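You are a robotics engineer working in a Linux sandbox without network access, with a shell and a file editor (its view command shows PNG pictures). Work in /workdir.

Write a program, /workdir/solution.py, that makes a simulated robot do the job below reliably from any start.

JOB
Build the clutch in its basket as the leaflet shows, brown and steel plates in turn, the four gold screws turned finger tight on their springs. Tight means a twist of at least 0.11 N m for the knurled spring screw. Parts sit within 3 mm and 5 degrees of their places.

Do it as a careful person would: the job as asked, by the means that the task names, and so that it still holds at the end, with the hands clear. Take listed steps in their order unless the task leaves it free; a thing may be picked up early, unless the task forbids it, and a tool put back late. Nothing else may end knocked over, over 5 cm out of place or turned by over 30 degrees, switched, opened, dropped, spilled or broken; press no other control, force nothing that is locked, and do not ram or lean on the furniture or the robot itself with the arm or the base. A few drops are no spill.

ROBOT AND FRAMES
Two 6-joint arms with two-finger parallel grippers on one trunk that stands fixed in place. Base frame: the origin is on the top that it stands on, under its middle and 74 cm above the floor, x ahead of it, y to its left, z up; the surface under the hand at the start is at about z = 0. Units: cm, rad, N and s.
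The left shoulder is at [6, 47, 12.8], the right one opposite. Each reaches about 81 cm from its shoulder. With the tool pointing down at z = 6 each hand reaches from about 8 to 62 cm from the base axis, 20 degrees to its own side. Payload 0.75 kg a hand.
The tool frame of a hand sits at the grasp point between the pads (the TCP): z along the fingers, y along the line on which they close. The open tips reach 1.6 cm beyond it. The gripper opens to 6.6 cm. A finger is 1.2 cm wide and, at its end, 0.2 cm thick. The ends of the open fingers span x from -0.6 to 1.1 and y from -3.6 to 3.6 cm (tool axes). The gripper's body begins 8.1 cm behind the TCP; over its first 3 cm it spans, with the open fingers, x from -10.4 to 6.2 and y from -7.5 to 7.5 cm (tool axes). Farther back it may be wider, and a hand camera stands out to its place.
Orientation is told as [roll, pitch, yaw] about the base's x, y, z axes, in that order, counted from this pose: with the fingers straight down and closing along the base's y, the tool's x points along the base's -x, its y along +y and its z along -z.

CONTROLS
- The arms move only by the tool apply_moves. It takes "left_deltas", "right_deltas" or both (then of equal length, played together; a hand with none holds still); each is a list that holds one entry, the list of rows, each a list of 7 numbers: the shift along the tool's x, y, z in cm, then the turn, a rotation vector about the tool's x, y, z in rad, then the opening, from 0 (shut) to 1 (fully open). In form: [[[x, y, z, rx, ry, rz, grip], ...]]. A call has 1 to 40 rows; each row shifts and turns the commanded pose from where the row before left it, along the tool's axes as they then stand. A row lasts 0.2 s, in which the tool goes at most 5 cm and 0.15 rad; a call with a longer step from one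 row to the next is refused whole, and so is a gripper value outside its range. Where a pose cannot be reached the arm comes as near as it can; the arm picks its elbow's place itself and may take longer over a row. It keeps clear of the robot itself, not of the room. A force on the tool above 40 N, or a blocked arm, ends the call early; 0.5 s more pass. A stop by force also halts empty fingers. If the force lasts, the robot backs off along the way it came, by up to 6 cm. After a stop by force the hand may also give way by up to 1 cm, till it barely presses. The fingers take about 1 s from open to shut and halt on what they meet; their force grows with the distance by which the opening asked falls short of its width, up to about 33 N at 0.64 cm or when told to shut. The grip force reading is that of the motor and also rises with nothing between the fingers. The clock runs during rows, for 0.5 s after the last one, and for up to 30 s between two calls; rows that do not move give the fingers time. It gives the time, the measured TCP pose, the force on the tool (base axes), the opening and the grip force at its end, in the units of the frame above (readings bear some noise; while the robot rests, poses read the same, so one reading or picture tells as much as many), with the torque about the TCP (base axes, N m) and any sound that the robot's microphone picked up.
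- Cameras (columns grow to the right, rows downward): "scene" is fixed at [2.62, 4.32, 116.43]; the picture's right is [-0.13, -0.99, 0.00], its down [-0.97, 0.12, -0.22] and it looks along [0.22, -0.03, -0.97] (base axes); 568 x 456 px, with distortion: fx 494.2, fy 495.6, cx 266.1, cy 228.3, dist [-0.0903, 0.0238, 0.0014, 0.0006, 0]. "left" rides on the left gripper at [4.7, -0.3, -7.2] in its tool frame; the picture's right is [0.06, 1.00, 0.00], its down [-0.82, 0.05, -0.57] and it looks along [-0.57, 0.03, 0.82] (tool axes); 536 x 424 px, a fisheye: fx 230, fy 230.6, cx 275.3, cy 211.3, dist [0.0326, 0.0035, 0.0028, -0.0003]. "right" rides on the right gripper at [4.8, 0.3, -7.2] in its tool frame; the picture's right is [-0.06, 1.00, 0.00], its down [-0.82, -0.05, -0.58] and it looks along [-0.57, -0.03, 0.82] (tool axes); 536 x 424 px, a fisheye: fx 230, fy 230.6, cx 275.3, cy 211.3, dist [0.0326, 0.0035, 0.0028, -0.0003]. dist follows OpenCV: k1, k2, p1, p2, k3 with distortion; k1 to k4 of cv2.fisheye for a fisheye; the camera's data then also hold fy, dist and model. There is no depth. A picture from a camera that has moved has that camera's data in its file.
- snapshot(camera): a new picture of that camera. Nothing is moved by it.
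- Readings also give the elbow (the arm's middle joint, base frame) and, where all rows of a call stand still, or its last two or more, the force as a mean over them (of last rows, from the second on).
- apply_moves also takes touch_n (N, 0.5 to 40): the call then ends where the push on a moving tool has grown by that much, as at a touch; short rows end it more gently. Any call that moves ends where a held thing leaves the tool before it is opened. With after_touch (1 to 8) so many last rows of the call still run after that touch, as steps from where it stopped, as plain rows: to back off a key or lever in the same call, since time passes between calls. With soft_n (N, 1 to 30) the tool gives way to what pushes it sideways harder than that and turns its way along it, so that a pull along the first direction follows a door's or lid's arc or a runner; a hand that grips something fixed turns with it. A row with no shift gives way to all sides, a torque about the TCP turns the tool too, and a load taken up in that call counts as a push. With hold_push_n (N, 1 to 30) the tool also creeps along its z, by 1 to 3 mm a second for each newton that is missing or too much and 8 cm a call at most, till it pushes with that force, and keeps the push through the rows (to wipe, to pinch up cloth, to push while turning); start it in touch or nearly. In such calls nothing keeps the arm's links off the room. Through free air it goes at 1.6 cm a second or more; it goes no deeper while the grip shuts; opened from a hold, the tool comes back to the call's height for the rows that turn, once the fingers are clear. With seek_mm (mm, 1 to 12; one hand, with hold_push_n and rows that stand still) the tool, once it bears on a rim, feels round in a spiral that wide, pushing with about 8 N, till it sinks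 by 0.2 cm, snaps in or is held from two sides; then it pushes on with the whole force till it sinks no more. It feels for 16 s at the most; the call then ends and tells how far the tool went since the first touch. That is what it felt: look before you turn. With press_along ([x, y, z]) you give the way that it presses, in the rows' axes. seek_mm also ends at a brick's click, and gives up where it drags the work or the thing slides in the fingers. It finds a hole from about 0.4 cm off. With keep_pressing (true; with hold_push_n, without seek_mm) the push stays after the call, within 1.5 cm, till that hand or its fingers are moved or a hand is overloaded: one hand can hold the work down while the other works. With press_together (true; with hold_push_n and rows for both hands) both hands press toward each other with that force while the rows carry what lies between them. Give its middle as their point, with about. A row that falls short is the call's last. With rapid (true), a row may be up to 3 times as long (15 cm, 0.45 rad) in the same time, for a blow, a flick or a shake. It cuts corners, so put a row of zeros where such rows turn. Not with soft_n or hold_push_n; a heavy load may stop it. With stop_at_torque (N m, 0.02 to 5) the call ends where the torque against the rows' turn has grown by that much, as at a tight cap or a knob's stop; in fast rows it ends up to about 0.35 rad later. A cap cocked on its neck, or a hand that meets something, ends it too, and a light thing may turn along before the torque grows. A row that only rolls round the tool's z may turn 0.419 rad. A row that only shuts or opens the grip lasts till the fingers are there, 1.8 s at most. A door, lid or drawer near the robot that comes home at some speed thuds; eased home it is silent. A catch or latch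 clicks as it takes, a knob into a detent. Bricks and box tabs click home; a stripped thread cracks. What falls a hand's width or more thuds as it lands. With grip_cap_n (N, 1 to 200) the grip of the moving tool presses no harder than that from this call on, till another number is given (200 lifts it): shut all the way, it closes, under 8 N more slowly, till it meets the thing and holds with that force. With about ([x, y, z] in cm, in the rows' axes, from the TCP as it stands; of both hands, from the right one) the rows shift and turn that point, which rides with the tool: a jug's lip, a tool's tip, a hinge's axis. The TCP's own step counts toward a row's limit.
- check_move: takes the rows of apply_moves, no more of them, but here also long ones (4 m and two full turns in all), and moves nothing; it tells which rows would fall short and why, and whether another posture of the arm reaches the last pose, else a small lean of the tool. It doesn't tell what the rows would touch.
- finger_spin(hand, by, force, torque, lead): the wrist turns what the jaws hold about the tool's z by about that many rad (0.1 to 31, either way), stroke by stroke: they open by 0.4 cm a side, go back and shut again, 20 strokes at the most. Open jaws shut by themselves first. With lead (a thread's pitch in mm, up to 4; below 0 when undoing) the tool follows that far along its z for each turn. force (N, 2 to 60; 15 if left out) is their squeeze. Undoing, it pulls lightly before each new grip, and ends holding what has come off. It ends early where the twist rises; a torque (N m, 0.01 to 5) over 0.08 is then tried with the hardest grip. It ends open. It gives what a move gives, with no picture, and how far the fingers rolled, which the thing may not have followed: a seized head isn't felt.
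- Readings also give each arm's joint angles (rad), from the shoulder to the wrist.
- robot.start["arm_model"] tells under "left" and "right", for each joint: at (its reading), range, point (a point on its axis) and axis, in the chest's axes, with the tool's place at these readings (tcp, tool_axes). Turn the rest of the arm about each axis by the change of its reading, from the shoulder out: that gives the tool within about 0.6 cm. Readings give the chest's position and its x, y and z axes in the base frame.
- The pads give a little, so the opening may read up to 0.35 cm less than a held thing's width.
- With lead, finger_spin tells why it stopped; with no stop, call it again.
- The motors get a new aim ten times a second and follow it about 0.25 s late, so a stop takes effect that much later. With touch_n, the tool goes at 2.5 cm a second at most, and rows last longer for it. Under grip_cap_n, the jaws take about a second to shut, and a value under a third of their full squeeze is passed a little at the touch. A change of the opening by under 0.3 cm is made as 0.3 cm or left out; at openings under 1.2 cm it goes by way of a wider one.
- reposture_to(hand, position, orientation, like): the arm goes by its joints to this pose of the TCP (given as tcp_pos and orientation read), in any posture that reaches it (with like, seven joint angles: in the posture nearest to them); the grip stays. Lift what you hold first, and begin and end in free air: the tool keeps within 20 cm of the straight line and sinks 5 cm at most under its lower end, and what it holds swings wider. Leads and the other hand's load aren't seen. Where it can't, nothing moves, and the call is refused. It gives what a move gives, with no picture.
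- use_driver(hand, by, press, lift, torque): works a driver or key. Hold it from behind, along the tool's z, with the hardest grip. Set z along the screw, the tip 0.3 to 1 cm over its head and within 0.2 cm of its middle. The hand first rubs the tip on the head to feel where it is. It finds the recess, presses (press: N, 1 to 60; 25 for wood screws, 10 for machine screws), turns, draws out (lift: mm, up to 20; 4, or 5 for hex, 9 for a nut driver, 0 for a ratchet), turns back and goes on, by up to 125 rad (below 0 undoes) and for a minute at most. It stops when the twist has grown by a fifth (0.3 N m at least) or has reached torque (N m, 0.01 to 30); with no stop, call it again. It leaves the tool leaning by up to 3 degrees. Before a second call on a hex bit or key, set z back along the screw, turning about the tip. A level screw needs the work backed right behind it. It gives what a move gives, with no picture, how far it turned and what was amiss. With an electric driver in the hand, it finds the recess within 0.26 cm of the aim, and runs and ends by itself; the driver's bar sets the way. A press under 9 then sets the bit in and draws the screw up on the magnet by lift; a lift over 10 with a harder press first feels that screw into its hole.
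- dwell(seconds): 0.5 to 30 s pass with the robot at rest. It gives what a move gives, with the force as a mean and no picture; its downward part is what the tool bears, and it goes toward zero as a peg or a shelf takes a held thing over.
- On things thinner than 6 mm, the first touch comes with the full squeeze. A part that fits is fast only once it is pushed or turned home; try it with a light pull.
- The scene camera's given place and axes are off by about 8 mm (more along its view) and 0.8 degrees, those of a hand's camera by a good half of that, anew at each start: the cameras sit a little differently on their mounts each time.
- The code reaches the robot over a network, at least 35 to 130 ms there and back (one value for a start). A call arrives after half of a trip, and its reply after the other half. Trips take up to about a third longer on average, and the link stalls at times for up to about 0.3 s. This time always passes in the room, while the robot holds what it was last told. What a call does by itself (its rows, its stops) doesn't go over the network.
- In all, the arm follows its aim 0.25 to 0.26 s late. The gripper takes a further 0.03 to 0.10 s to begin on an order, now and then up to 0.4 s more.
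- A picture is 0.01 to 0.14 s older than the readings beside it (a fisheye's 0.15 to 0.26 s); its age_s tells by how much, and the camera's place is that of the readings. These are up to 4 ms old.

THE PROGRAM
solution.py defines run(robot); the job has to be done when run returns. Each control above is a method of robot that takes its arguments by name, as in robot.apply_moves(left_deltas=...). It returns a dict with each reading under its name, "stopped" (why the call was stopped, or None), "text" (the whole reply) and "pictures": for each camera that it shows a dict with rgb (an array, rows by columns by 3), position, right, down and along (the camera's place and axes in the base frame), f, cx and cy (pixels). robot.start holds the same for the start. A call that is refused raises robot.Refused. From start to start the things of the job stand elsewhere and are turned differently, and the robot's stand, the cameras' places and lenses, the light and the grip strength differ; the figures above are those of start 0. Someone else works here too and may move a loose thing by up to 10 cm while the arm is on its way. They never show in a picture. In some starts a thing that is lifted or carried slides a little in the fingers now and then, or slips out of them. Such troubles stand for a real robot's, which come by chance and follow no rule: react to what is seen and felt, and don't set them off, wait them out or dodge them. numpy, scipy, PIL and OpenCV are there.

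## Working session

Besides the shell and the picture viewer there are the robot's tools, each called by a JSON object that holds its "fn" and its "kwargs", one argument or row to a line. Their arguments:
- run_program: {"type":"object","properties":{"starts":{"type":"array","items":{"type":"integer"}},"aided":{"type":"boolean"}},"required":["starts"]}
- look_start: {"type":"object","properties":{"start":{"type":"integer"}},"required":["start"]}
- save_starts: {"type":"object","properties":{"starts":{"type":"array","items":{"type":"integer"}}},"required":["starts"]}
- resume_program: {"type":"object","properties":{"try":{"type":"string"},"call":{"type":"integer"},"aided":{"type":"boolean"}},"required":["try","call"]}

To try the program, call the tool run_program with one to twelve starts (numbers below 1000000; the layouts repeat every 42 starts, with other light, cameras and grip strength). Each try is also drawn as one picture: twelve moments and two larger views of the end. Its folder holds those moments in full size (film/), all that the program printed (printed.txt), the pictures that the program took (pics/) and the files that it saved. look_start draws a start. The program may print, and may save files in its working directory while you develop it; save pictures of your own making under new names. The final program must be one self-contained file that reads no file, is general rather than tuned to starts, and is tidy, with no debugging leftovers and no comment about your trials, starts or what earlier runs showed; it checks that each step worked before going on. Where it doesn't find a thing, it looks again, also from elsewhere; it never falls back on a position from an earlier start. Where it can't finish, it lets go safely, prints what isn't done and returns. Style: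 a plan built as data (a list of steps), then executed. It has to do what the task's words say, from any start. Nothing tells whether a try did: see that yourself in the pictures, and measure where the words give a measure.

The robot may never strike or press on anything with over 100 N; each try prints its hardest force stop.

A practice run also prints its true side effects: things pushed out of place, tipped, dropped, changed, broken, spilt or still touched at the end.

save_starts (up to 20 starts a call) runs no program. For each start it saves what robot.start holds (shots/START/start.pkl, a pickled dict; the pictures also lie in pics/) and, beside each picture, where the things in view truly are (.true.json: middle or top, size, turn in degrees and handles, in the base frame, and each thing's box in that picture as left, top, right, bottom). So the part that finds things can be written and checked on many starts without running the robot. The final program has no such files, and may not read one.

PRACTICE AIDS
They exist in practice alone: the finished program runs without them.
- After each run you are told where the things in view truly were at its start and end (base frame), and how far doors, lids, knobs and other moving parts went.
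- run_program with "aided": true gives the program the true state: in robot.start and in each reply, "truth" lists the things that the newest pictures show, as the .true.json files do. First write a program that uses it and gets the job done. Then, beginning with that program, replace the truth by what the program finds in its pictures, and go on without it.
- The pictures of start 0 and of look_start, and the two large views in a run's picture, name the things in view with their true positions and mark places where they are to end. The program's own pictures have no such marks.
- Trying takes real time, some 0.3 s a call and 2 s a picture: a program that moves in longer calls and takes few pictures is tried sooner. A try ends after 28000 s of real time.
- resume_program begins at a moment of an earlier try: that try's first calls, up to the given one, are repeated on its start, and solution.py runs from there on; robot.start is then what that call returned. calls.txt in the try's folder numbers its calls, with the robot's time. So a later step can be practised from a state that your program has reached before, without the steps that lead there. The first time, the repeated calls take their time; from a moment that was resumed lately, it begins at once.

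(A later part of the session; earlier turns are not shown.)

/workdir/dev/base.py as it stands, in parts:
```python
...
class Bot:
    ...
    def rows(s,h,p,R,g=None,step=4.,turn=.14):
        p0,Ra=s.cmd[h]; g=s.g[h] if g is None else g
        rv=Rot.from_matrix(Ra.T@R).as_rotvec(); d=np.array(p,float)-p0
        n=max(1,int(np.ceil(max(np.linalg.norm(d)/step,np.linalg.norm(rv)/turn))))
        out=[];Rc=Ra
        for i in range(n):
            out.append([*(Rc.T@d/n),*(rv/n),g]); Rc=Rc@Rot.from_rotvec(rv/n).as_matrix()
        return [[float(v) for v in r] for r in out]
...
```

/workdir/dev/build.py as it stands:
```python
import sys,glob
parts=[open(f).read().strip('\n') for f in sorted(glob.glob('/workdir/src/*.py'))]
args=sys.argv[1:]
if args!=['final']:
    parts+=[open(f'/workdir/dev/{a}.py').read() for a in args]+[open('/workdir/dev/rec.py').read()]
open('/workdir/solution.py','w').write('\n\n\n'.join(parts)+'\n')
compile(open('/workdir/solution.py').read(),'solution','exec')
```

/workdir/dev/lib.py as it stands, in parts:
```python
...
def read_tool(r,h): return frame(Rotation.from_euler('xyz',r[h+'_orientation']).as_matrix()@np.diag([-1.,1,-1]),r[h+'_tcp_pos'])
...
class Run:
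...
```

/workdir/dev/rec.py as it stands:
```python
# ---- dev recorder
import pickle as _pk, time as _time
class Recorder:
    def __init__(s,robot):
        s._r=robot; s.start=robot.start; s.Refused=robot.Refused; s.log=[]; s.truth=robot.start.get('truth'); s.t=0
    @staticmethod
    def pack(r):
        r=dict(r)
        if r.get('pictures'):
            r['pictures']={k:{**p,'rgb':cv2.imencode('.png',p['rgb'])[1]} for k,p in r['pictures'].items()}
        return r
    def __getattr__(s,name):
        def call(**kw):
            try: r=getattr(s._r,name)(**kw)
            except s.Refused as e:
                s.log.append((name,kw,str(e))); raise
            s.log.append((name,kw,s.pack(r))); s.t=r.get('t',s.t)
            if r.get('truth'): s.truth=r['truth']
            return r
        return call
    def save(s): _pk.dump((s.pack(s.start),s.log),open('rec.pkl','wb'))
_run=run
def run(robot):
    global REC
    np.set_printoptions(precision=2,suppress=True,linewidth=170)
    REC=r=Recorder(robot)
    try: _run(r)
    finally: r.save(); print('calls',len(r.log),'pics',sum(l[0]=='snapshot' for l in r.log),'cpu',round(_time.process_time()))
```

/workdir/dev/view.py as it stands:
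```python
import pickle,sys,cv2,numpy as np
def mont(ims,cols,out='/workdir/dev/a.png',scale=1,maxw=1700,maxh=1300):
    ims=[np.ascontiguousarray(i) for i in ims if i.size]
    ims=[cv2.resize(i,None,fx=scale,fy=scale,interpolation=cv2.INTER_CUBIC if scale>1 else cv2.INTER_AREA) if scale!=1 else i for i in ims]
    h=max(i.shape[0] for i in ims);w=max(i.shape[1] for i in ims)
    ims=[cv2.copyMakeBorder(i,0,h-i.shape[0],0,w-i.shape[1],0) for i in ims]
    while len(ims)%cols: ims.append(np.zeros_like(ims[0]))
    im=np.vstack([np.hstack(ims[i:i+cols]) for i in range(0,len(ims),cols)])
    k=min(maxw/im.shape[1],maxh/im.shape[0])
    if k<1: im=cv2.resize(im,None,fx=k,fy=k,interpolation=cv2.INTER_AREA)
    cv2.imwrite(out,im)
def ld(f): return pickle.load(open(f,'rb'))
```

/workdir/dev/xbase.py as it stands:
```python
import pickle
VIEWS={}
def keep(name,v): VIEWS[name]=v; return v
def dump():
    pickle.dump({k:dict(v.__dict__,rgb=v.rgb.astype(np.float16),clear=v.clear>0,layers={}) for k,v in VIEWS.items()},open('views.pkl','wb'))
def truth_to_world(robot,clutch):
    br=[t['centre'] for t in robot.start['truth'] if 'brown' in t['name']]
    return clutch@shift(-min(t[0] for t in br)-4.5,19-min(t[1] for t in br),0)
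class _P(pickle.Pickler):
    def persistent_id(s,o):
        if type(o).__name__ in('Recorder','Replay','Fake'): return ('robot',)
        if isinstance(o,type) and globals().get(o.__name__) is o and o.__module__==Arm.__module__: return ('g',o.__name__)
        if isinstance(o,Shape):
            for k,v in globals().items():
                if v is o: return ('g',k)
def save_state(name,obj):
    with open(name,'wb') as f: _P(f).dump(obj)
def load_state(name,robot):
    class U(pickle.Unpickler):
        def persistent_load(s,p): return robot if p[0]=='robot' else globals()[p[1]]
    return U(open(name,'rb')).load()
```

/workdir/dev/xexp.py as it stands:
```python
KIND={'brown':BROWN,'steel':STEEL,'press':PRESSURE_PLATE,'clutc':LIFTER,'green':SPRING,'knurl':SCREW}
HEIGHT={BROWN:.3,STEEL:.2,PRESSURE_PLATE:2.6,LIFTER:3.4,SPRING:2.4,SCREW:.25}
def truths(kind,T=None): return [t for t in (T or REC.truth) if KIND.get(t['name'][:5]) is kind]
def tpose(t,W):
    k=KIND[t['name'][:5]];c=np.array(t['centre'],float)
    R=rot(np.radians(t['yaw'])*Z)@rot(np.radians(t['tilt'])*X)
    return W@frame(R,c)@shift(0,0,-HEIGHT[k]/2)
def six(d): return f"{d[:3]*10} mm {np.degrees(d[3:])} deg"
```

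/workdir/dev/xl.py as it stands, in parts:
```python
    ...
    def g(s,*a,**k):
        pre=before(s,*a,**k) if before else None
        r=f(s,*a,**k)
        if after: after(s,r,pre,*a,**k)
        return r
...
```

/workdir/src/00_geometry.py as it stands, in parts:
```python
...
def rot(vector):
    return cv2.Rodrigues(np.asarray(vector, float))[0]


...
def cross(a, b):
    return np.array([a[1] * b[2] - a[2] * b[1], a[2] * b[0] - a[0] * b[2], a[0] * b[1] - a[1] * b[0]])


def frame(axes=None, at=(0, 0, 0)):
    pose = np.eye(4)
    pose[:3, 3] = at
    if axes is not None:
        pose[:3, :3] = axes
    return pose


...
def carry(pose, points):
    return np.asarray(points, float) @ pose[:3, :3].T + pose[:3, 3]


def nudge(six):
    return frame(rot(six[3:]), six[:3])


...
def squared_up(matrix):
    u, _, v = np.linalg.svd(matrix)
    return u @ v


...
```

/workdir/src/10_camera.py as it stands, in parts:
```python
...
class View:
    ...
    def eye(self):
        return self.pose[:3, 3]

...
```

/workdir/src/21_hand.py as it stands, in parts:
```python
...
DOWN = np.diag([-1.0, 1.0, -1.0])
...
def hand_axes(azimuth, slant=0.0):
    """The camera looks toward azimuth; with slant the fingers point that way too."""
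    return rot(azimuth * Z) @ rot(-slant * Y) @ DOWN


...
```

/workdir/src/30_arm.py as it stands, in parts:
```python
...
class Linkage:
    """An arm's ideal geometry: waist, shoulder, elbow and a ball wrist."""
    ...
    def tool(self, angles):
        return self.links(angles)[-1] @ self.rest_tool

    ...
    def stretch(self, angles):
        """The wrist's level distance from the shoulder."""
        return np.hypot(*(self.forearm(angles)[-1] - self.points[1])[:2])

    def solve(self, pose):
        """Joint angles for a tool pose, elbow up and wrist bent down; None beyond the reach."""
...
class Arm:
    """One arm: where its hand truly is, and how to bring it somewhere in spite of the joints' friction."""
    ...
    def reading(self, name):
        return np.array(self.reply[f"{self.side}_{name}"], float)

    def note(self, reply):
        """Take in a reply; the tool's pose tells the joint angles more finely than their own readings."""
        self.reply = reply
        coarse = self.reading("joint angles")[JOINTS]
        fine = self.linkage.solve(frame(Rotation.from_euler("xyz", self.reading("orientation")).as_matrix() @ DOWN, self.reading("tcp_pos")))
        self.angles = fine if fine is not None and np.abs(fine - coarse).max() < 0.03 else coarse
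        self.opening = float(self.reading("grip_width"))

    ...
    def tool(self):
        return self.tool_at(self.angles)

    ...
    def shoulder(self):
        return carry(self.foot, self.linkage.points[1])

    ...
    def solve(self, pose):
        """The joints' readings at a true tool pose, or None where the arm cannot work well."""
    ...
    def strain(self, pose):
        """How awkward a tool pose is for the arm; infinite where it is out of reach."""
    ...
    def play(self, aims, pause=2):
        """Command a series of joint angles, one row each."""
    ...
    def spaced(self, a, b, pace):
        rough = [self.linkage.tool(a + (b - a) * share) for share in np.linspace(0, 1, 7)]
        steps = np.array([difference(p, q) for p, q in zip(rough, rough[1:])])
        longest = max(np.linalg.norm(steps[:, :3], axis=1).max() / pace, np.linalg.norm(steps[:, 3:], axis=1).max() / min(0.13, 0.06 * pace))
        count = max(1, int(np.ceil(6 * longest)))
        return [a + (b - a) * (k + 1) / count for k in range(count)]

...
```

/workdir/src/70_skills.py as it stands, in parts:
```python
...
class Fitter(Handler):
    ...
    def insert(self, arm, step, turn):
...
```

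```bash
cd /workdir/dev; cat > t6.py <<'E'
from lib import *
R=Run(sys.argv[1]);start=R.start
chest=frame(squared_up(np.array(start["chest axes"],float).T),start["chest position"])
def torques(L,q,F,M):
    links=[np.eye(4)]+L.links(q);tcp=L.tool(q)[:3,3];out=[]
    for link,p,a in zip(links,L.points,L.axes):
        a=link[:3,:3]@a;out.append(a@(M+np.cross(tcp-carry(link,p),F)/100))
    return np.array(out)
D={}
for s in('left','right'):
    L=Linkage(start['arm_model'][s],chest);cmd=read_tool(start,s);rows=[]
    for i,(n,k,r) in enumerate(R.log):
        if isinstance(r,str) or n!='apply_moves' or s+'_deltas' not in k: continue
        if r['stopped'] or 'hold_push_n' in k: break
        for row in k[s+'_deltas'][0]: cmd=cmd@nudge(np.array(row[:6]))
        q=L.solve(read_tool(r,s));aim=L.solve(cmd)
        if q is None or aim is None: continue
        F=np.array(r[s+'_force']);Fm=np.array(r.get(s+'_mean force',F));M=np.array(r[s+'_torque'])
        rows.append((i,q,aim-q,torques(L,q,F,M),torques(L,q,Fm,M),L.stretch(q)))
    D[s]=rows;q=np.array([r[1] for r in rows]);lag=np.array([r[2] for r in rows]);st=np.array([r[5] for r in rows])
    print(s,len(rows))
    for which in(3,4):
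      tau=np.array([r[which] for r in rows])
      for j in range(6):
        A=np.c_[tau[:,j],np.ones(len(q))];c=np.linalg.lstsq(A,lag[:,j],rcond=None)[0];e=lag[:,j]-A@c
        B=np.c_[A,st,np.cos(q[:,1]+q[:,2]),np.sin(q[:,1]+q[:,2])];c2=np.linalg.lstsq(B,lag[:,j],rcond=None)[0];e2=lag[:,j]-B@c2
        print(' j',j,'tau sd %.2f max %.2f'%(tau[:,j].std(),np.percentile(abs(tau[:,j]),90)),'lag sd %.4f'%lag[:,j].std(),'kp %.0f'%(1/c[0]),'off %.4f'%c[1],'res %.4f'%e.std(),'| kp %.0f'%(1/c2[0]),np.round(c2[1:],4),'res %.4f mad %.4f'%(e2.std(),np.median(abs(e2))))
E
python t6.py 021
```

```text
left 164
 j 0 tau sd 0.47 max 0.79 lag sd 0.0049 kp -317 off -0.0000 res 0.0047 | kp -500 [-0.021 -0.    -0.001  0.036] res 0.0038 mad 0.0019
 j 1 tau sd 1.26 max 2.14 lag sd 0.0115 kp -259 off -0.0031 res 0.0105 | kp -291 [ 0.026 -0.    -0.001 -0.015] res 0.0098 mad 0.0075
 j 2 tau sd 2.29 max 3.64 lag sd 0.0100 kp -504 off 0.0025 res 0.0089 | kp -409 [ 0.021  0.001  0.013 -0.041] res 0.0074 mad 0.0041
 j 3 tau sd 0.17 max 0.27 lag sd 0.0092 kp -134 off -0.0024 res 0.0092 | kp -163 [-0.035  0.    -0.003  0.014] res 0.0081 mad 0.0045
 j 4 tau sd 1.53 max 2.49 lag sd 0.0057 kp -8294 off -0.0042 res 0.0057 | kp 5414 [ 0.004 -0.    -0.004  0.004] res 0.0049 mad 0.0030
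 j 5 tau sd 0.09 max 0.14 lag sd 0.0080 kp -21 off 0.0004 res 0.0067 | kp -23 [ 0.034 -0.     0.007 -0.02 ] res 0.0060 mad 0.0039
 j 0 tau sd 0.39 max 0.76 lag sd 0.0049 kp -236 off -0.0001 res 0.0047 | kp -331 [-0.021 -0.    -0.001  0.036] res 0.0037 mad 0.0017
 j 1 tau sd 1.25 max 2.09 lag sd 0.0115 kp -241 off -0.0030 res 0.0103 | kp -269 [ 0.027 -0.     0.    -0.016] res 0.0097 mad 0.0070
 j 2 tau sd 2.24 max 3.51 lag sd 0.0100 kp -476 off 0.0027 res 0.0088 | kp -386 [ 0.021  0.001  0.013 -0.041] res 0.0072 mad 0.0039
 j 3 tau sd 0.15 max 0.25 lag sd 0.0092 kp -128 off -0.0024 res 0.0092 | kp -158 [-0.037  0.    -0.003  0.016] res 0.0081 mad 0.0046
 j 4 tau sd 1.49 max 2.42 lag sd 0.0057 kp -7944 off -0.0042 res 0.0057 | kp 4965 [ 0.004 -0.    -0.004  0.004] res 0.0049 mad 0.0031
 j 5 tau sd 0.09 max 0.14 lag sd 0.0080 kp -21 off 0.0004 res 0.0067 | kp -23 [ 0.034 -0.     0.007 -0.02 ] res 0.0060 mad 0.0039
right 449
 j 0 tau sd 0.34 max 0.52 lag sd 0.0078 kp -256 off 0.0030 res 0.0077 | kp -555 [-0.004 -0.001  0.003  0.037] res 0.0044 mad 0.0025
 j 1 tau sd 1.16 max 2.10 lag sd 0.0109 kp -219 off 0.0025 res 0.0095 | kp -232 [ 0.042 -0.    -0.002 -0.037] res 0.0089 mad 0.0060
 j 2 tau sd 1.99 max 3.24 lag sd 0.0072 kp -639 off -0.0012 res 0.0065 | kp -549 [-0.029  0.    -0.01   0.017] res 0.0060 mad 0.0037
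 j 3 tau sd 0.16 max 0.25 lag sd 0.0126 kp -81 off 0.0039 res 0.0125 | kp -183 [-0.072  0.001 -0.033  0.039] res 0.0088 mad 0.0040
 j 4 tau sd 1.37 max 2.22 lag sd 0.0054 kp -1758 off -0.0014 res 0.0053 | kp -2471 [ 0.032 -0.     0.01  -0.027] res 0.0050 mad 0.0034
 j 5 tau sd 0.07 max 0.10 lag sd 0.0112 kp -23 off -0.0007 res 0.0107 | kp -25 [ 0.066 -0.001  0.03  -0.033] res 0.0072 mad 0.0037
 j 0 tau sd 0.28 max 0.40 lag sd 0.0078 kp -182 off 0.0031 res 0.0077 | kp -326 [-0.002 -0.001  0.004  0.035] res 0.0044 mad 0.0023
 j 1 tau sd 1.13 max 2.10 lag sd 0.0109 kp -200 off 0.0026 res 0.0093 | kp -212 [ 0.044 -0.    -0.002 -0.039] res 0.0087 mad 0.0056
 j 2 tau sd 1.94 max 3.25 lag sd 0.0072 kp -622 off -0.0011 res 0.0065 | kp -530 [-0.027  0.    -0.009  0.015] res 0.0059 mad 0.0036
 j 3 tau sd 0.14 max 0.22 lag sd 0.0126 kp -47 off 0.0041 res 0.0123 | kp -130 [-0.07   0.001 -0.033  0.037] res 0.0088 mad 0.0041
 j 4 tau sd 1.33 max 2.19 lag sd 0.0054 kp -1711 off -0.0014 res 0.0053 | kp -2418 [ 0.033 -0.     0.011 -0.028] res 0.0050 mad 0.0033
 j 5 tau sd 0.07 max 0.10 lag sd 0.0112 kp -23 off -0.0007 res 0.0107 | kp -25 [ 0.066 -0.001  0.03  -0.034] res 0.0072 mad 0.0037
```

```bash
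cd /workdir/dev; cat > t6.py <<'E'
from lib import *
R=Run(sys.argv[1]);start=R.start
chest=frame(squared_up(np.array(start["chest axes"],float).T),start["chest position"])
def grav(L,q):
    links=[np.eye(4)]+L.links(q);el=carry(links[2],L.points[2]);wr=carry(links[3],L.points[4]);sh=carry(links[1],L.points[1]);tcp=L.tool(q)[:3,3]
    def t(j,p): 
        a=links[j][:3,:3]@L.axes[j];return a@np.cross(p-carry(links[j],L.points[j]),-Z)
    return np.array([[t(j,el)*(j<2),t(j,wr)*(j<3),t(j,tcp)] for j in range(6)])
for s in('left','right'):
    L=Linkage(start['arm_model'][s],chest);c0=read_tool(start,s);cmd=np.eye(4);rows=[];qprev=L.solve(c0)
    for i,(n,k,r) in enumerate(R.log):
        if isinstance(r,str) or n!='apply_moves' or s+'_deltas' not in k: continue
        if r['stopped'] or 'hold_push_n' in k or i>int(sys.argv[2]): break
        path=[L.solve(c0@cmd)]
        for row in k[s+'_deltas'][0]: cmd=cmd@nudge(np.array(row[:6]));path.append(L.solve(c0@cmd))
        q=L.solve(read_tool(r,s));path=np.array(path);d=np.diff(path,axis=0)
        way=np.zeros(6)
        for j in range(6):
            nz=np.nonzero(abs(d[:,j])>2e-4)[0]
            if not len(nz): continue
            sg=np.sign(d[nz[-1],j]);k0=nz[-1]
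            while k0>0 and sg*d[k0-1,j]>-2e-4: k0-=1
            if abs(d[k0:,j].sum())>.04 or (k0==0 and sg*(q[j]-qprev[j])>.002): way[j]=sg
        if len(k[s+'_deltas'][0])<40 and way.any(): rows.append((i,q,cmd.copy(),way,grav(L,q)))
        qprev=q
    q=np.array([r[1] for r in rows]);way=np.array([r[3] for r in rows]);G=np.array([r[4] for r in rows]);print(s,len(rows))
    def fit(x,show=False):
        lag=np.array([L.solve(c0@nudge(x)@r[2]) for r in rows])-q;out=[]
        for j in range(6):
            m=way[:,j]!=0;g=G[m,j]@[.3,.5,.4]
            A=np.c_[way[m,j],way[m,j]*abs(g)/30,g/30] if j in(1,2,3,4) else way[m,j:j+1]
            c=np.linalg.lstsq(A,lag[m,j],rcond=None)[0];e=lag[m,j]-A@c;out.append(e)
            if show: print('  j',j,m.sum(),np.round(c,4),'g range',np.round([g.min()/30,g.max()/30],1),'res %.4f mad %.4f'%(e.std(),np.median(abs(e))))
        return np.concatenate(out)
    fit(np.zeros(6),True);x=least_squares(fit,np.zeros(6),loss='soft_l1',f_scale=.002).x;print(' D',x);fit(x,True)
    print(' cmd0',Rotation.from_matrix((c0@nudge(x))[:3,:3]@DOWN).as_euler('xyz'),(c0@nudge(x))[:3,3],'read',start[s+'_orientation'],start[s+'_tcp_pos'])
E
python t6.py 021 380
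```

```text
left 108
  j 0 56 [0.002] g range [0. 0.] res 0.0065 mad 0.0031
  j 1 89 [ 0.001  0.006 -0.004] g range [0.3 1.9] res 0.0059 mad 0.0040
  j 2 77 [ 0.019 -0.013 -0.   ] g range [0.7 1. ] res 0.0089 mad 0.0050
  j 3 69 [0.001 0.165 0.147] g range [-0.2  0.2] res 0.0098 mad 0.0064
  j 4 92 [ 0.003 -0.051 -0.081] g range [-0.1  0.2] res 0.0053 mad 0.0030
  j 5 70 [0.006] g range [-0.  0.] res 0.0085 mad 0.0046
 D [ 0.139  0.108 -0.781  0.017 -0.011 -0.002]
  j 0 56 [0.005] g range [0. 0.] res 0.0034 mad 0.0012
  j 1 89 [ 0.003  0.005 -0.013] g range [0.3 1.9] res 0.0034 mad 0.0019
  j 2 77 [ 0.01  -0.002 -0.008] g range [0.7 1. ] res 0.0053 mad 0.0034
  j 3 69 [ 0.001  0.025 -0.011] g range [-0.2  0.2] res 0.0029 mad 0.0018
  j 4 92 [ 0.002 -0.01  -0.042] g range [-0.1  0.2] res 0.0041 mad 0.0027
  j 5 70 [0.005] g range [-0.  0.] res 0.0048 mad 0.0031
 cmd0 [-0.003  0.001 -0.002] [31.491 15.907 29.184] read [0.014, 0.012, -0.004] [31.62, 15.81, 28.4]
right 95
  j 0 45 [0.001] g range [0. 0.] res 0.0096 mad 0.0047
  j 1 71 [-0.001  0.008 -0.003] g range [0.3 1.9] res 0.0059 mad 0.0040
  j 2 61 [ 0.01  -0.003 -0.009] g range [0.6 1. ] res 0.0060 mad 0.0039
  j 3 58 [-0.001  0.088  0.074] g range [-0.2  0.1] res 0.0103 mad 0.0056
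  j 4 85 [-0.     0.063  0.082] g range [-0.   0.2] res 0.0046 mad 0.0036
  j 5 72 [0.001] g range [-0.  0.] res 0.0095 mad 0.0035
 D [ 0.123 -0.169 -0.877 -0.019 -0.014  0.001]
  j 0 45 [0.005] g range [0. 0.] res 0.0032 mad 0.0017
  j 1 71 [ 0.003  0.005 -0.014] g range [0.3 1.9] res 0.0033 mad 0.0021
  j 2 61 [ 0.006  0.002 -0.009] g range [0.6 1. ] res 0.0051 mad 0.0023
  j 3 58 [ 0.002 -0.012 -0.062] g range [-0.2  0.1] res 0.0029 mad 0.0018
  j 4 85 [0.    0.051 0.048] g range [-0.   0.2] res 0.0043 mad 0.0028
  j 5 72 [0.004] g range [-0.  0.] res 0.0042 mad 0.0023
 cmd0 [ 0.003 -0.002  0.007] [ 32.679 -13.005  25.611] read [-0.016, 0.012, 0.007] [32.79, -12.85, 24.73]
```

```bash
cd /workdir/dev; cat > xr.py <<'E'
def run(robot):
    rng=np.random.default_rng(1);out={}
    for side in('left','right'):
        a=Arm(robot,side);sg=np.sign(a.shoulder[1]);D=out[side]=[]
        def sync(q):
            p=a.linkage.tool(q);t0=a.reply['t']
            r=robot.reposture_to(hand=side,position=[float(x) for x in p[:3,3]],orientation=[float(x) for x in Rotation.from_matrix(p[:3,:3]@DOWN).as_euler('xyz')],like=[float(x) for x in np.insert(q,2,0)])
            a.note(r);a.aim=q.copy();print(side,'sync lag',np.round(1000*(q-a.angles),1),'dt %.1f'%(r['t']-t0),r['stopped'],[k for k in r if 'left' not in k and 'right' not in k])
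        sync(a.angles+[0,-.02,0,0,0,0])
        for k in range(18):
            while True:
                b=-sg*rng.uniform(-.3,.8);r=rng.uniform(18,58);p=a.shoulder*[1,1,0]+rot(b*Z)@[r,0,rng.uniform(15,26)]
                pose=frame(hand_axes(b+rng.uniform(-2.5,2.5),rng.uniform(-.4,1.0)*(k%2)),p)
                if p[0]<44 and p[1]*sg>8 and a.strain(pose)<2: break
            q=a.solve(pose)
            if k==9: sync(q)
            a.play(a.spaced(a.aim,q,4))
            for s in(1,-1,1):
                g=q+.03*s;a.play([a.aim+(g-a.aim)*x for x in(.4,.7,.9,1)]);D.append((a.aim.copy(),a.angles.copy(),s,a.reading('force'),a.reading('torque')))
        a.play(a.spaced(a.aim,a.solve(frame(hand_axes(0),a.shoulder*[1,1,0]+[22,0,24])),4))
    pickle.dump(out,open('lags.pkl','wb'))
E
cd ..; python dev/build.py xbase xexp xr
```

```text
(no output)
```

{"fn": "run_program", "kwargs": {
  "starts": [0,1,7]
}}

```text
start 0: the program ran to its end; ended at 348 s after 150 calls; force stops 0; side effects: none; picture: runs/024_start0/film.png
truly, at the start (base frame, cm): brown friction plate middle [28.5, 19.0, 1.5], turned -90.0 degrees; steel clutch plate middle [28.5, -19.0, 1.4], turned -90.0 degrees; brown friction plate middle [28.5, 35.0, 1.5], turned -90.0 degrees; steel clutch plate middle [28.5, -35.0, 1.4], turned -90.0 degrees; brown friction plate middle [44.5, 19.0, 1.5], turned -90.0 degrees; clutch lifter middle [48.3, -44.7, 1.7], turned -32.0 degrees; pressure plate middle [49.6, 39.3, 1.3], turned -138.0 degrees; green clutch spring middle [38.8, -31.9, 1.2], turned 77.0 degrees; green clutch spring middle [49.1, -0.3, 1.2], turned -78.0 degrees; green clutch spring middle [19.7, 3.3, 1.2], turned -141.0 degrees; green clutch spring middle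 [37.9, -20.7, 1.2], turned 1.0 degrees; knurled spring screw middle [44.5, 6.7, 1.2], turned 86.0 degrees; knurled spring screw middle [19.4, -16.8, 1.2], turned 103.0 degrees; knurled spring screw middle [27.2, -42.6, 1.2], turned 59.0 degrees; knurled spring screw middle [27.2, -9.6, 1.2], turned 61.0 degrees; leaflet middle [63.9, -9.9, 13.3], turned -88.0 degrees
truly, at the end (base frame, cm): brown friction plate middle [28.5, 19.0, 1.5], turned -90.0 degrees; steel clutch plate middle [28.5, -19.0, 1.4], turned -90.0 degrees; brown friction plate middle [28.5, 35.0, 1.5], turned -90.0 degrees; steel clutch plate middle [28.5, -35.0, 1.4], turned -90.0 degrees; brown friction plate middle [44.5, 19.0, 1.5], turned -90.0 degrees; clutch lifter middle [48.3, -44.7, 1.7], turned -32.0 degrees; pressure plate middle [49.6, 39.3, 1.3], turned -138.0 degrees; green clutch spring middle [38.8, -31.9, 1.2], turned 77.0 degrees; green clutch spring middle [49.1, -0.3, 1.2], turned -78.0 degrees; green clutch spring middle [19.7, 3.3, 1.2], turned -141.0 degrees; green clutch spring middle [37.9, -20.7, 1.2], turned 1.0 degrees; knurled spring screw middle [44.5, 6.7, 1.2], turned 86.0 degrees; knurled spring screw middle [19.4, -16.8, 1.2], turned 103.0 degrees; knurled spring screw middle [27.2, -42.6, 1.2], turned 59.0 degrees; knurled spring screw middle [27.2, -9.6, 1.2], turned 61.0 degrees
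left sync lag [ -0.6 -20.9  -1.8  -0.    2.7  -0.6] dt 0.9 None ['stopped', 'text', 't', 'chest position', 'chest axes', 'pictures']
left sync lag [ -6.9  -4.4 -19.1   7.2  -3.6 -12. ] dt 2.3 None ['stopped', 'text', 't', 'chest position', 'chest axes', 'pictures']
right sync lag [ -0.  -21.7  -2.3  -2.1  -1.4  -0.3] dt 175.9 None ['stopped', 'text', 't', 'chest position', 'chest axes', 'pictures']
right sync lag [ -4.9 -21.3  -2.1   3.1  -0.5   7. ] dt 3.1 None ['stopped', 'text', 't', 'chest position', 'chest axes', 'pictures']
calls 150 pics 0 cpu 1

start 1: the program ran to its end; ended at 352 s after 150 calls; force stops 0; side effects: none; picture: runs/024_start1/film.png
truly, at the start (base frame, cm): brown friction plate middle [23.5, 24.0, 1.5], turned -90.0 degrees; steel clutch plate middle [23.4, -14.1, 1.4], turned -87.0 degrees; brown friction plate middle [23.5, 40.0, 1.5], turned -90.0 degrees; steel clutch plate middle [23.5, -30.0, 1.4], turned -90.0 degrees; brown friction plate middle [39.5, 24.0, 1.5], turned -90.0 degrees; clutch lifter middle [36.4, -25.8, 1.7], turned -169.0 degrees; pressure plate middle [39.6, 45.2, 1.3], turned -52.0 degrees; green clutch spring middle [43.8, 8.1, 1.2], turned -82.0 degrees; green clutch spring middle [12.6, -4.7, 1.2], turned -68.0 degrees; green clutch spring middle [52.5, -39.7, 1.2], turned 156.0 degrees; green clutch spring middle [32.5, -9.6, 1.2], turned -99.0 degrees; knurled spring screw middle [26.5, -28.7, 2.3], turned -156.0 degrees; knurled spring screw middle [16.1, -27.2, 1.2], turned -14.0 degrees; knurled spring screw middle [15.1, -7.5, 1.0], turned 64.0 degrees; knurled spring screw middle [16.2, -36.0, 1.2], turned -117.0 degrees; leaflet middle [62.5, 3.8, 13.3], turned -91.0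 degrees
truly, at the end (base frame, cm): brown friction plate middle [23.5, 24.0, 1.5], turned -90.0 degrees; steel clutch plate middle [23.4, -14.1, 1.4], turned -87.0 degrees; brown friction plate middle [23.5, 40.0, 1.5], turned -90.0 degrees; steel clutch plate middle [23.5, -30.0, 1.4], turned -90.0 degrees; brown friction plate middle [39.5, 24.0, 1.5], turned -90.0 degrees; clutch lifter middle [36.4, -25.8, 1.7], turned -169.0 degrees; pressure plate middle [39.6, 45.2, 1.3], turned -52.0 degrees; green clutch spring middle [43.8, 8.1, 1.2], turned -82.0 degrees; green clutch spring middle [12.6, -4.7, 1.2], turned -68.0 degrees; green clutch spring middle [52.5, -39.7, 1.2], turned 156.0 degrees; green clutch spring middle [32.5, -9.6, 1.2], turned -99.0 degrees; knurled spring screw middle [26.5, -28.7, 2.3], turned -156.0 degrees; knurled spring screw middle [16.1, -27.2, 1.2], turned -14.0 degrees; knurled spring screw middle [15.1, -7.5, 1.0], turned 64.0 degrees; knurled spring screw middle [16.2, -36.0, 1.2], turned -117.0 degrees
left sync lag [  0.3 -19.1  -2.4   0.7  -3.9  -0.4] dt 0.9 None ['stopped', 'text', 't', 'chest position', 'chest axes', 'pictures']
left sync lag [ -8.7  -1.2 -21.5   6.    0.8  -5.9] dt 2.3 None ['stopped', 'text', 't', 'chest position', 'chest axes', 'pictures']
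right sync lag [  1.9 -20.5   1.3  -5.3  -2.6   0.5] dt 177.6 None ['stopped', 'text', 't', 'chest position', 'chest axes', 'pictures']
right sync lag [ -4.9 -23.   -1.3   2.6  -1.4   5.1] dt 3.0 None ['stopped', 'text', 't', 'chest position', 'chest axes', 'pictures']
calls 150 pics 0 cpu 1

start 7: the program ran to its end; ended at 352 s after 150 calls; force stops 0; side effects: none; picture: runs/024_start7/film.png
truly, at the start (base frame, cm): brown friction plate middle [23.5, 24.0, 1.5], turned -90.0 degrees; steel clutch plate middle [23.1, -14.7, 1.4], turned -90.0 degrees; brown friction plate middle [23.5, 40.0, 1.5], turned -90.0 degrees; steel clutch plate middle [14.7, -31.7, 0.3], turned -86.0 degrees; brown friction plate middle [39.5, 24.0, 1.5], turned -90.0 degrees; clutch lifter middle [19.0, 9.7, 1.7], turned -174.0 degrees; pressure plate middle [49.5, 42.3, 1.3], turned 68.0 degrees; green clutch spring middle [37.0, -32.2, 1.2], turned 84.0 degrees; green clutch spring middle [43.6, -1.8, 1.2], turned 155.0 degrees; green clutch spring middle [35.0, -22.0, 1.2], turned -103.0 degrees; green clutch spring middle [11.4, -2.4, 1.2], turned 34.0 degrees; knurled spring screw middle [40.3, -34.2, 1.4], turned 119.0 degrees; knurled spring screw middle [26.4, -38.0, 1.2], turned 4.0 degrees; knurled spring screw middle [37.3, 1.8, 1.3], turned 147.0 degrees; knurled spring screw middle [26.4, -15.2, 2.2], turned 94.0 degrees; leaflet middle [60.2, 7.5, 13.3], turned -91.0 degrees
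truly, at the end (base frame, cm): brown friction plate middle [23.5, 24.0, 1.5], turned -90.0 degrees; steel clutch plate middle [23.1, -14.7, 1.4], turned -90.0 degrees; brown friction plate middle [23.5, 40.0, 1.5], turned -90.0 degrees; steel clutch plate middle [14.7, -31.7, 0.3], turned -86.0 degrees; brown friction plate middle [39.5, 24.0, 1.5], turned -90.0 degrees; clutch lifter middle [19.0, 9.7, 1.7], turned -174.0 degrees; pressure plate middle [49.5, 42.3, 1.3], turned 68.0 degrees; green clutch spring middle [37.0, -32.2, 1.2], turned 84.0 degrees; green clutch spring middle [43.6, -1.8, 1.2], turned 155.0 degrees; green clutch spring middle [35.0, -22.0, 1.2], turned -103.0 degrees; green clutch spring middle [11.4, -2.4, 1.2], turned 34.0 degrees; knurled spring screw middle [40.3, -34.2, 1.4], turned 119.0 degrees; knurled spring screw middle [26.4, -38.0, 1.2], turned 4.0 degrees; knurled spring screw middle [37.3, 1.8, 1.3], turned 147.0 degrees; knurled spring screw middle [26.4, -15.2, 2.2], turned 94.0 degrees
left sync lag [  0.  -20.4  -0.5   0.    0.8   0. ] dt 0.9 None ['stopped', 'text', 't', 'chest position', 'chest axes', 'pictures']
left sync lag [ -3.8  -1.6 -21.    4.9  -2.2  -9.4] dt 2.3 None ['stopped', 'text', 't', 'chest position', 'chest axes', 'pictures']
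right sync lag [  1.8 -19.6  -2.5  -3.7   0.3   1.5] dt 177.7 None ['stopped', 'text', 't', 'chest position', 'chest axes', 'pictures']
right sync lag [ -5.2 -20.8  -0.7   0.9  -2.6   3.8] dt 3.1 None ['stopped', 'text', 't', 'chest position', 'chest axes', 'pictures']
calls 150 pics 0 cpu 1
```

```bash
cd /workdir/dev; cat > t6.py <<'E'
from lib import *
def grav(L,q):
    links=[np.eye(4)]+L.links(q);el=carry(links[2],L.points[2]);wr=carry(links[3],L.points[4]);tcp=L.tool(q)[:3,3]
    def t(j,p): 
        a=links[j][:3,:3]@L.axes[j];return a@np.cross(p-carry(links[j],L.points[j]),-Z)
    return np.array([[t(j,el)*(j<2),t(j,wr)*(j<3),t(j,tcp)] for j in range(6)])
for d in sorted(glob.glob('/workdir/runs/024*')):
  start,_=ld(d+'/rec.pkl');O=ld(d+'/lags.pkl')
  chest=frame(squared_up(np.array(start["chest axes"],float).T),start["chest position"])
  for s,D in O.items():
    L=Linkage(start['arm_model'][s],chest);lag=np.array([a-q for a,q,*_ in D]).reshape(-1,3,6)*1000;q=np.array([x[1] for x in D])[1::3]
    sag=(lag[:,1]+lag[:,2])/2;fr=(lag[:,2]-lag[:,1])/2;G=np.array([grav(L,x) for x in q]);print(d[-7:],s)
    for j in range(6):
        g=G[:,j]@[.3,.5,.4]/30;A=np.c_[np.ones(len(g)),g];B=np.c_[np.ones(len(g)),abs(g)]
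        if j in(0,5): A=B=A[:,:1]
        c=np.linalg.lstsq(A,sag[:,j],rcond=None)[0];f=np.linalg.lstsq(B,fr[:,j],rcond=None)[0]
        print('  j',j,'g',np.round([g.min(),g.max()],1),'sag',np.round(c,1),'res %.1f'%np.std(sag[:,j]-A@c),'fric',np.round(f,1),'res %.1f'%np.std(fr[:,j]-B@f),'repeat %.1f'%np.std(lag[:,2,j]-lag[:,0,j]))
E
python t6.py
```

```text
_start0 left
  j 0 g [0. 0.] sag [1.1] res 1.7 fric [4.3] res 1.8 repeat 3.8
  j 1 g [0.3 1.4] sag [  1.4 -13.5] res 1.3 fric [1.7 6. ] res 1.5 repeat 2.6
  j 2 g [0.8 1. ] sag [  2.6 -15.2] res 1.9 fric [-0.3  9.4] res 1.4 repeat 2.3
  j 3 g [-0.2  0.2] sag [  1.1 -32. ] res 1.7 fric [2.5 3.7] res 0.9 repeat 2.2
  j 4 g [-0.1  0.1] sag [ 1.5 -5.7] res 1.8 fric [ 2.5 -9. ] res 1.1 repeat 3.1
  j 5 g [-0.  0.] sag [1.1] res 2.6 fric [4.6] res 2.1 repeat 4.6
_start0 right
  j 0 g [0. 0.] sag [-0.4] res 1.8 fric [4.8] res 1.9 repeat 3.7
  j 1 g [0.4 1.5] sag [  2.3 -12.4] res 2.3 fric [1.  7.9] res 1.2 repeat 3.0
  j 2 g [0.8 0.9] sag [  4.4 -18.2] res 3.1 fric [2.3 5.1] res 2.0 repeat 4.0
  j 3 g [-0.   0.2] sag [ -0.3 -31. ] res 1.4 fric [2.3 0.7] res 1.1 repeat 2.6
  j 4 g [-0.1  0. ] sag [ 0.5 -2.2] res 2.7 fric [  3.2 -51.1] res 1.5 repeat 3.8
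  j 5 g [-0.  0.] sag [0.8] res 2.5 fric [3.5] res 2.0 repeat 4.8
_start1 left
  j 0 g [0. 0.] sag [0.9] res 1.5 fric [5.6] res 1.7 repeat 2.8
  j 1 g [0.3 1.4] sag [ -0.6 -11.2] res 1.3 fric [1.8 7.5] res 1.2 repeat 2.4
  j 2 g [0.8 1. ] sag [ 32.4 -47.4] res 1.9 fric [2.8 3.5] res 1.5 repeat 3.4
  j 3 g [-0.2  0.2] sag [  1.3 -34.8] res 1.4 fric [1.9 1.9] res 1.3 repeat 2.2
  j 4 g [-0.1  0.1] sag [1.3 5. ] res 2.1 fric [ 2.6 -4.4] res 1.6 repeat 3.2
  j 5 g [-0.  0.] sag [0.5] res 1.9 fric [2.8] res 2.6 repeat 3.5
_start1 right
  j 0 g [0. 0.] sag [1.3] res 2.4 fric [4.6] res 1.4 repeat 3.2
  j 1 g [0.4 1.5] sag [  2.1 -13.4] res 1.8 fric [-0.   8.3] res 1.1 repeat 4.1
  j 2 g [0.8 0.9] sag [-4.2 -7.3] res 1.7 fric [ 6.2 -0.1] res 2.0 repeat 3.7
  j 3 g [-0.   0.2] sag [ -0.8 -14. ] res 1.8 fric [ 2.3 16.1] res 1.3 repeat 2.4
  j 4 g [-0.1  0. ] sag [  0.5 -13.5] res 2.0 fric [ 2.1 12.2] res 1.3 repeat 2.8
  j 5 g [-0.  0.] sag [2.4] res 2.4 fric [5.7] res 2.3 repeat 4.3
_start7 left
  j 0 g [0. 0.] sag [1.3] res 2.2 fric [3.9] res 1.1 repeat 2.7
  j 1 g [0.3 1.4] sag [ -0.5 -10.9] res 1.4 fric [0.8 7.4] res 1.3 repeat 2.6
  j 2 g [0.8 1. ] sag [  1.9 -13.4] res 1.9 fric [ 8.9 -2.5] res 2.0 repeat 2.8
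  j 3 g [-0.2  0.2] sag [  2.5 -39.7] res 1.4 fric [ 3.1 -3.4] res 1.2 repeat 2.5
  j 4 g [-0.1  0.1] sag [ 1.4 -6.9] res 2.3 fric [  3.5 -21.6] res 1.5 repeat 3.3
  j 5 g [-0.  0.] sag [0.6] res 3.0 fric [4.1] res 2.3 repeat 3.6
_start7 right
  j 0 g [0. 0.] sag [-0.3] res 1.6 fric [4.6] res 1.2 repeat 1.7
  j 1 g [0.4 1.5] sag [  1.2 -12.4] res 1.5 fric [0.6 7.3] res 0.8 repeat 2.5
  j 2 g [0.8 0.9] sag [-16.3   7. ] res 2.0 fric [ 8.8 -2.8] res 1.3 repeat 1.6
  j 3 g [-0.   0.2] sag [ -0.6 -29. ] res 1.2 fric [1.9 5.3] res 1.5 repeat 1.6
  j 4 g [-0.1  0. ] sag [-0.1 -7.5] res 1.6 fric [ 2.  -6.7] res 0.9 repeat 2.8
  j 5 g [-0.  0.] sag [0.4] res 2.0 fric [4.6] res 1.7 repeat 3.1
```

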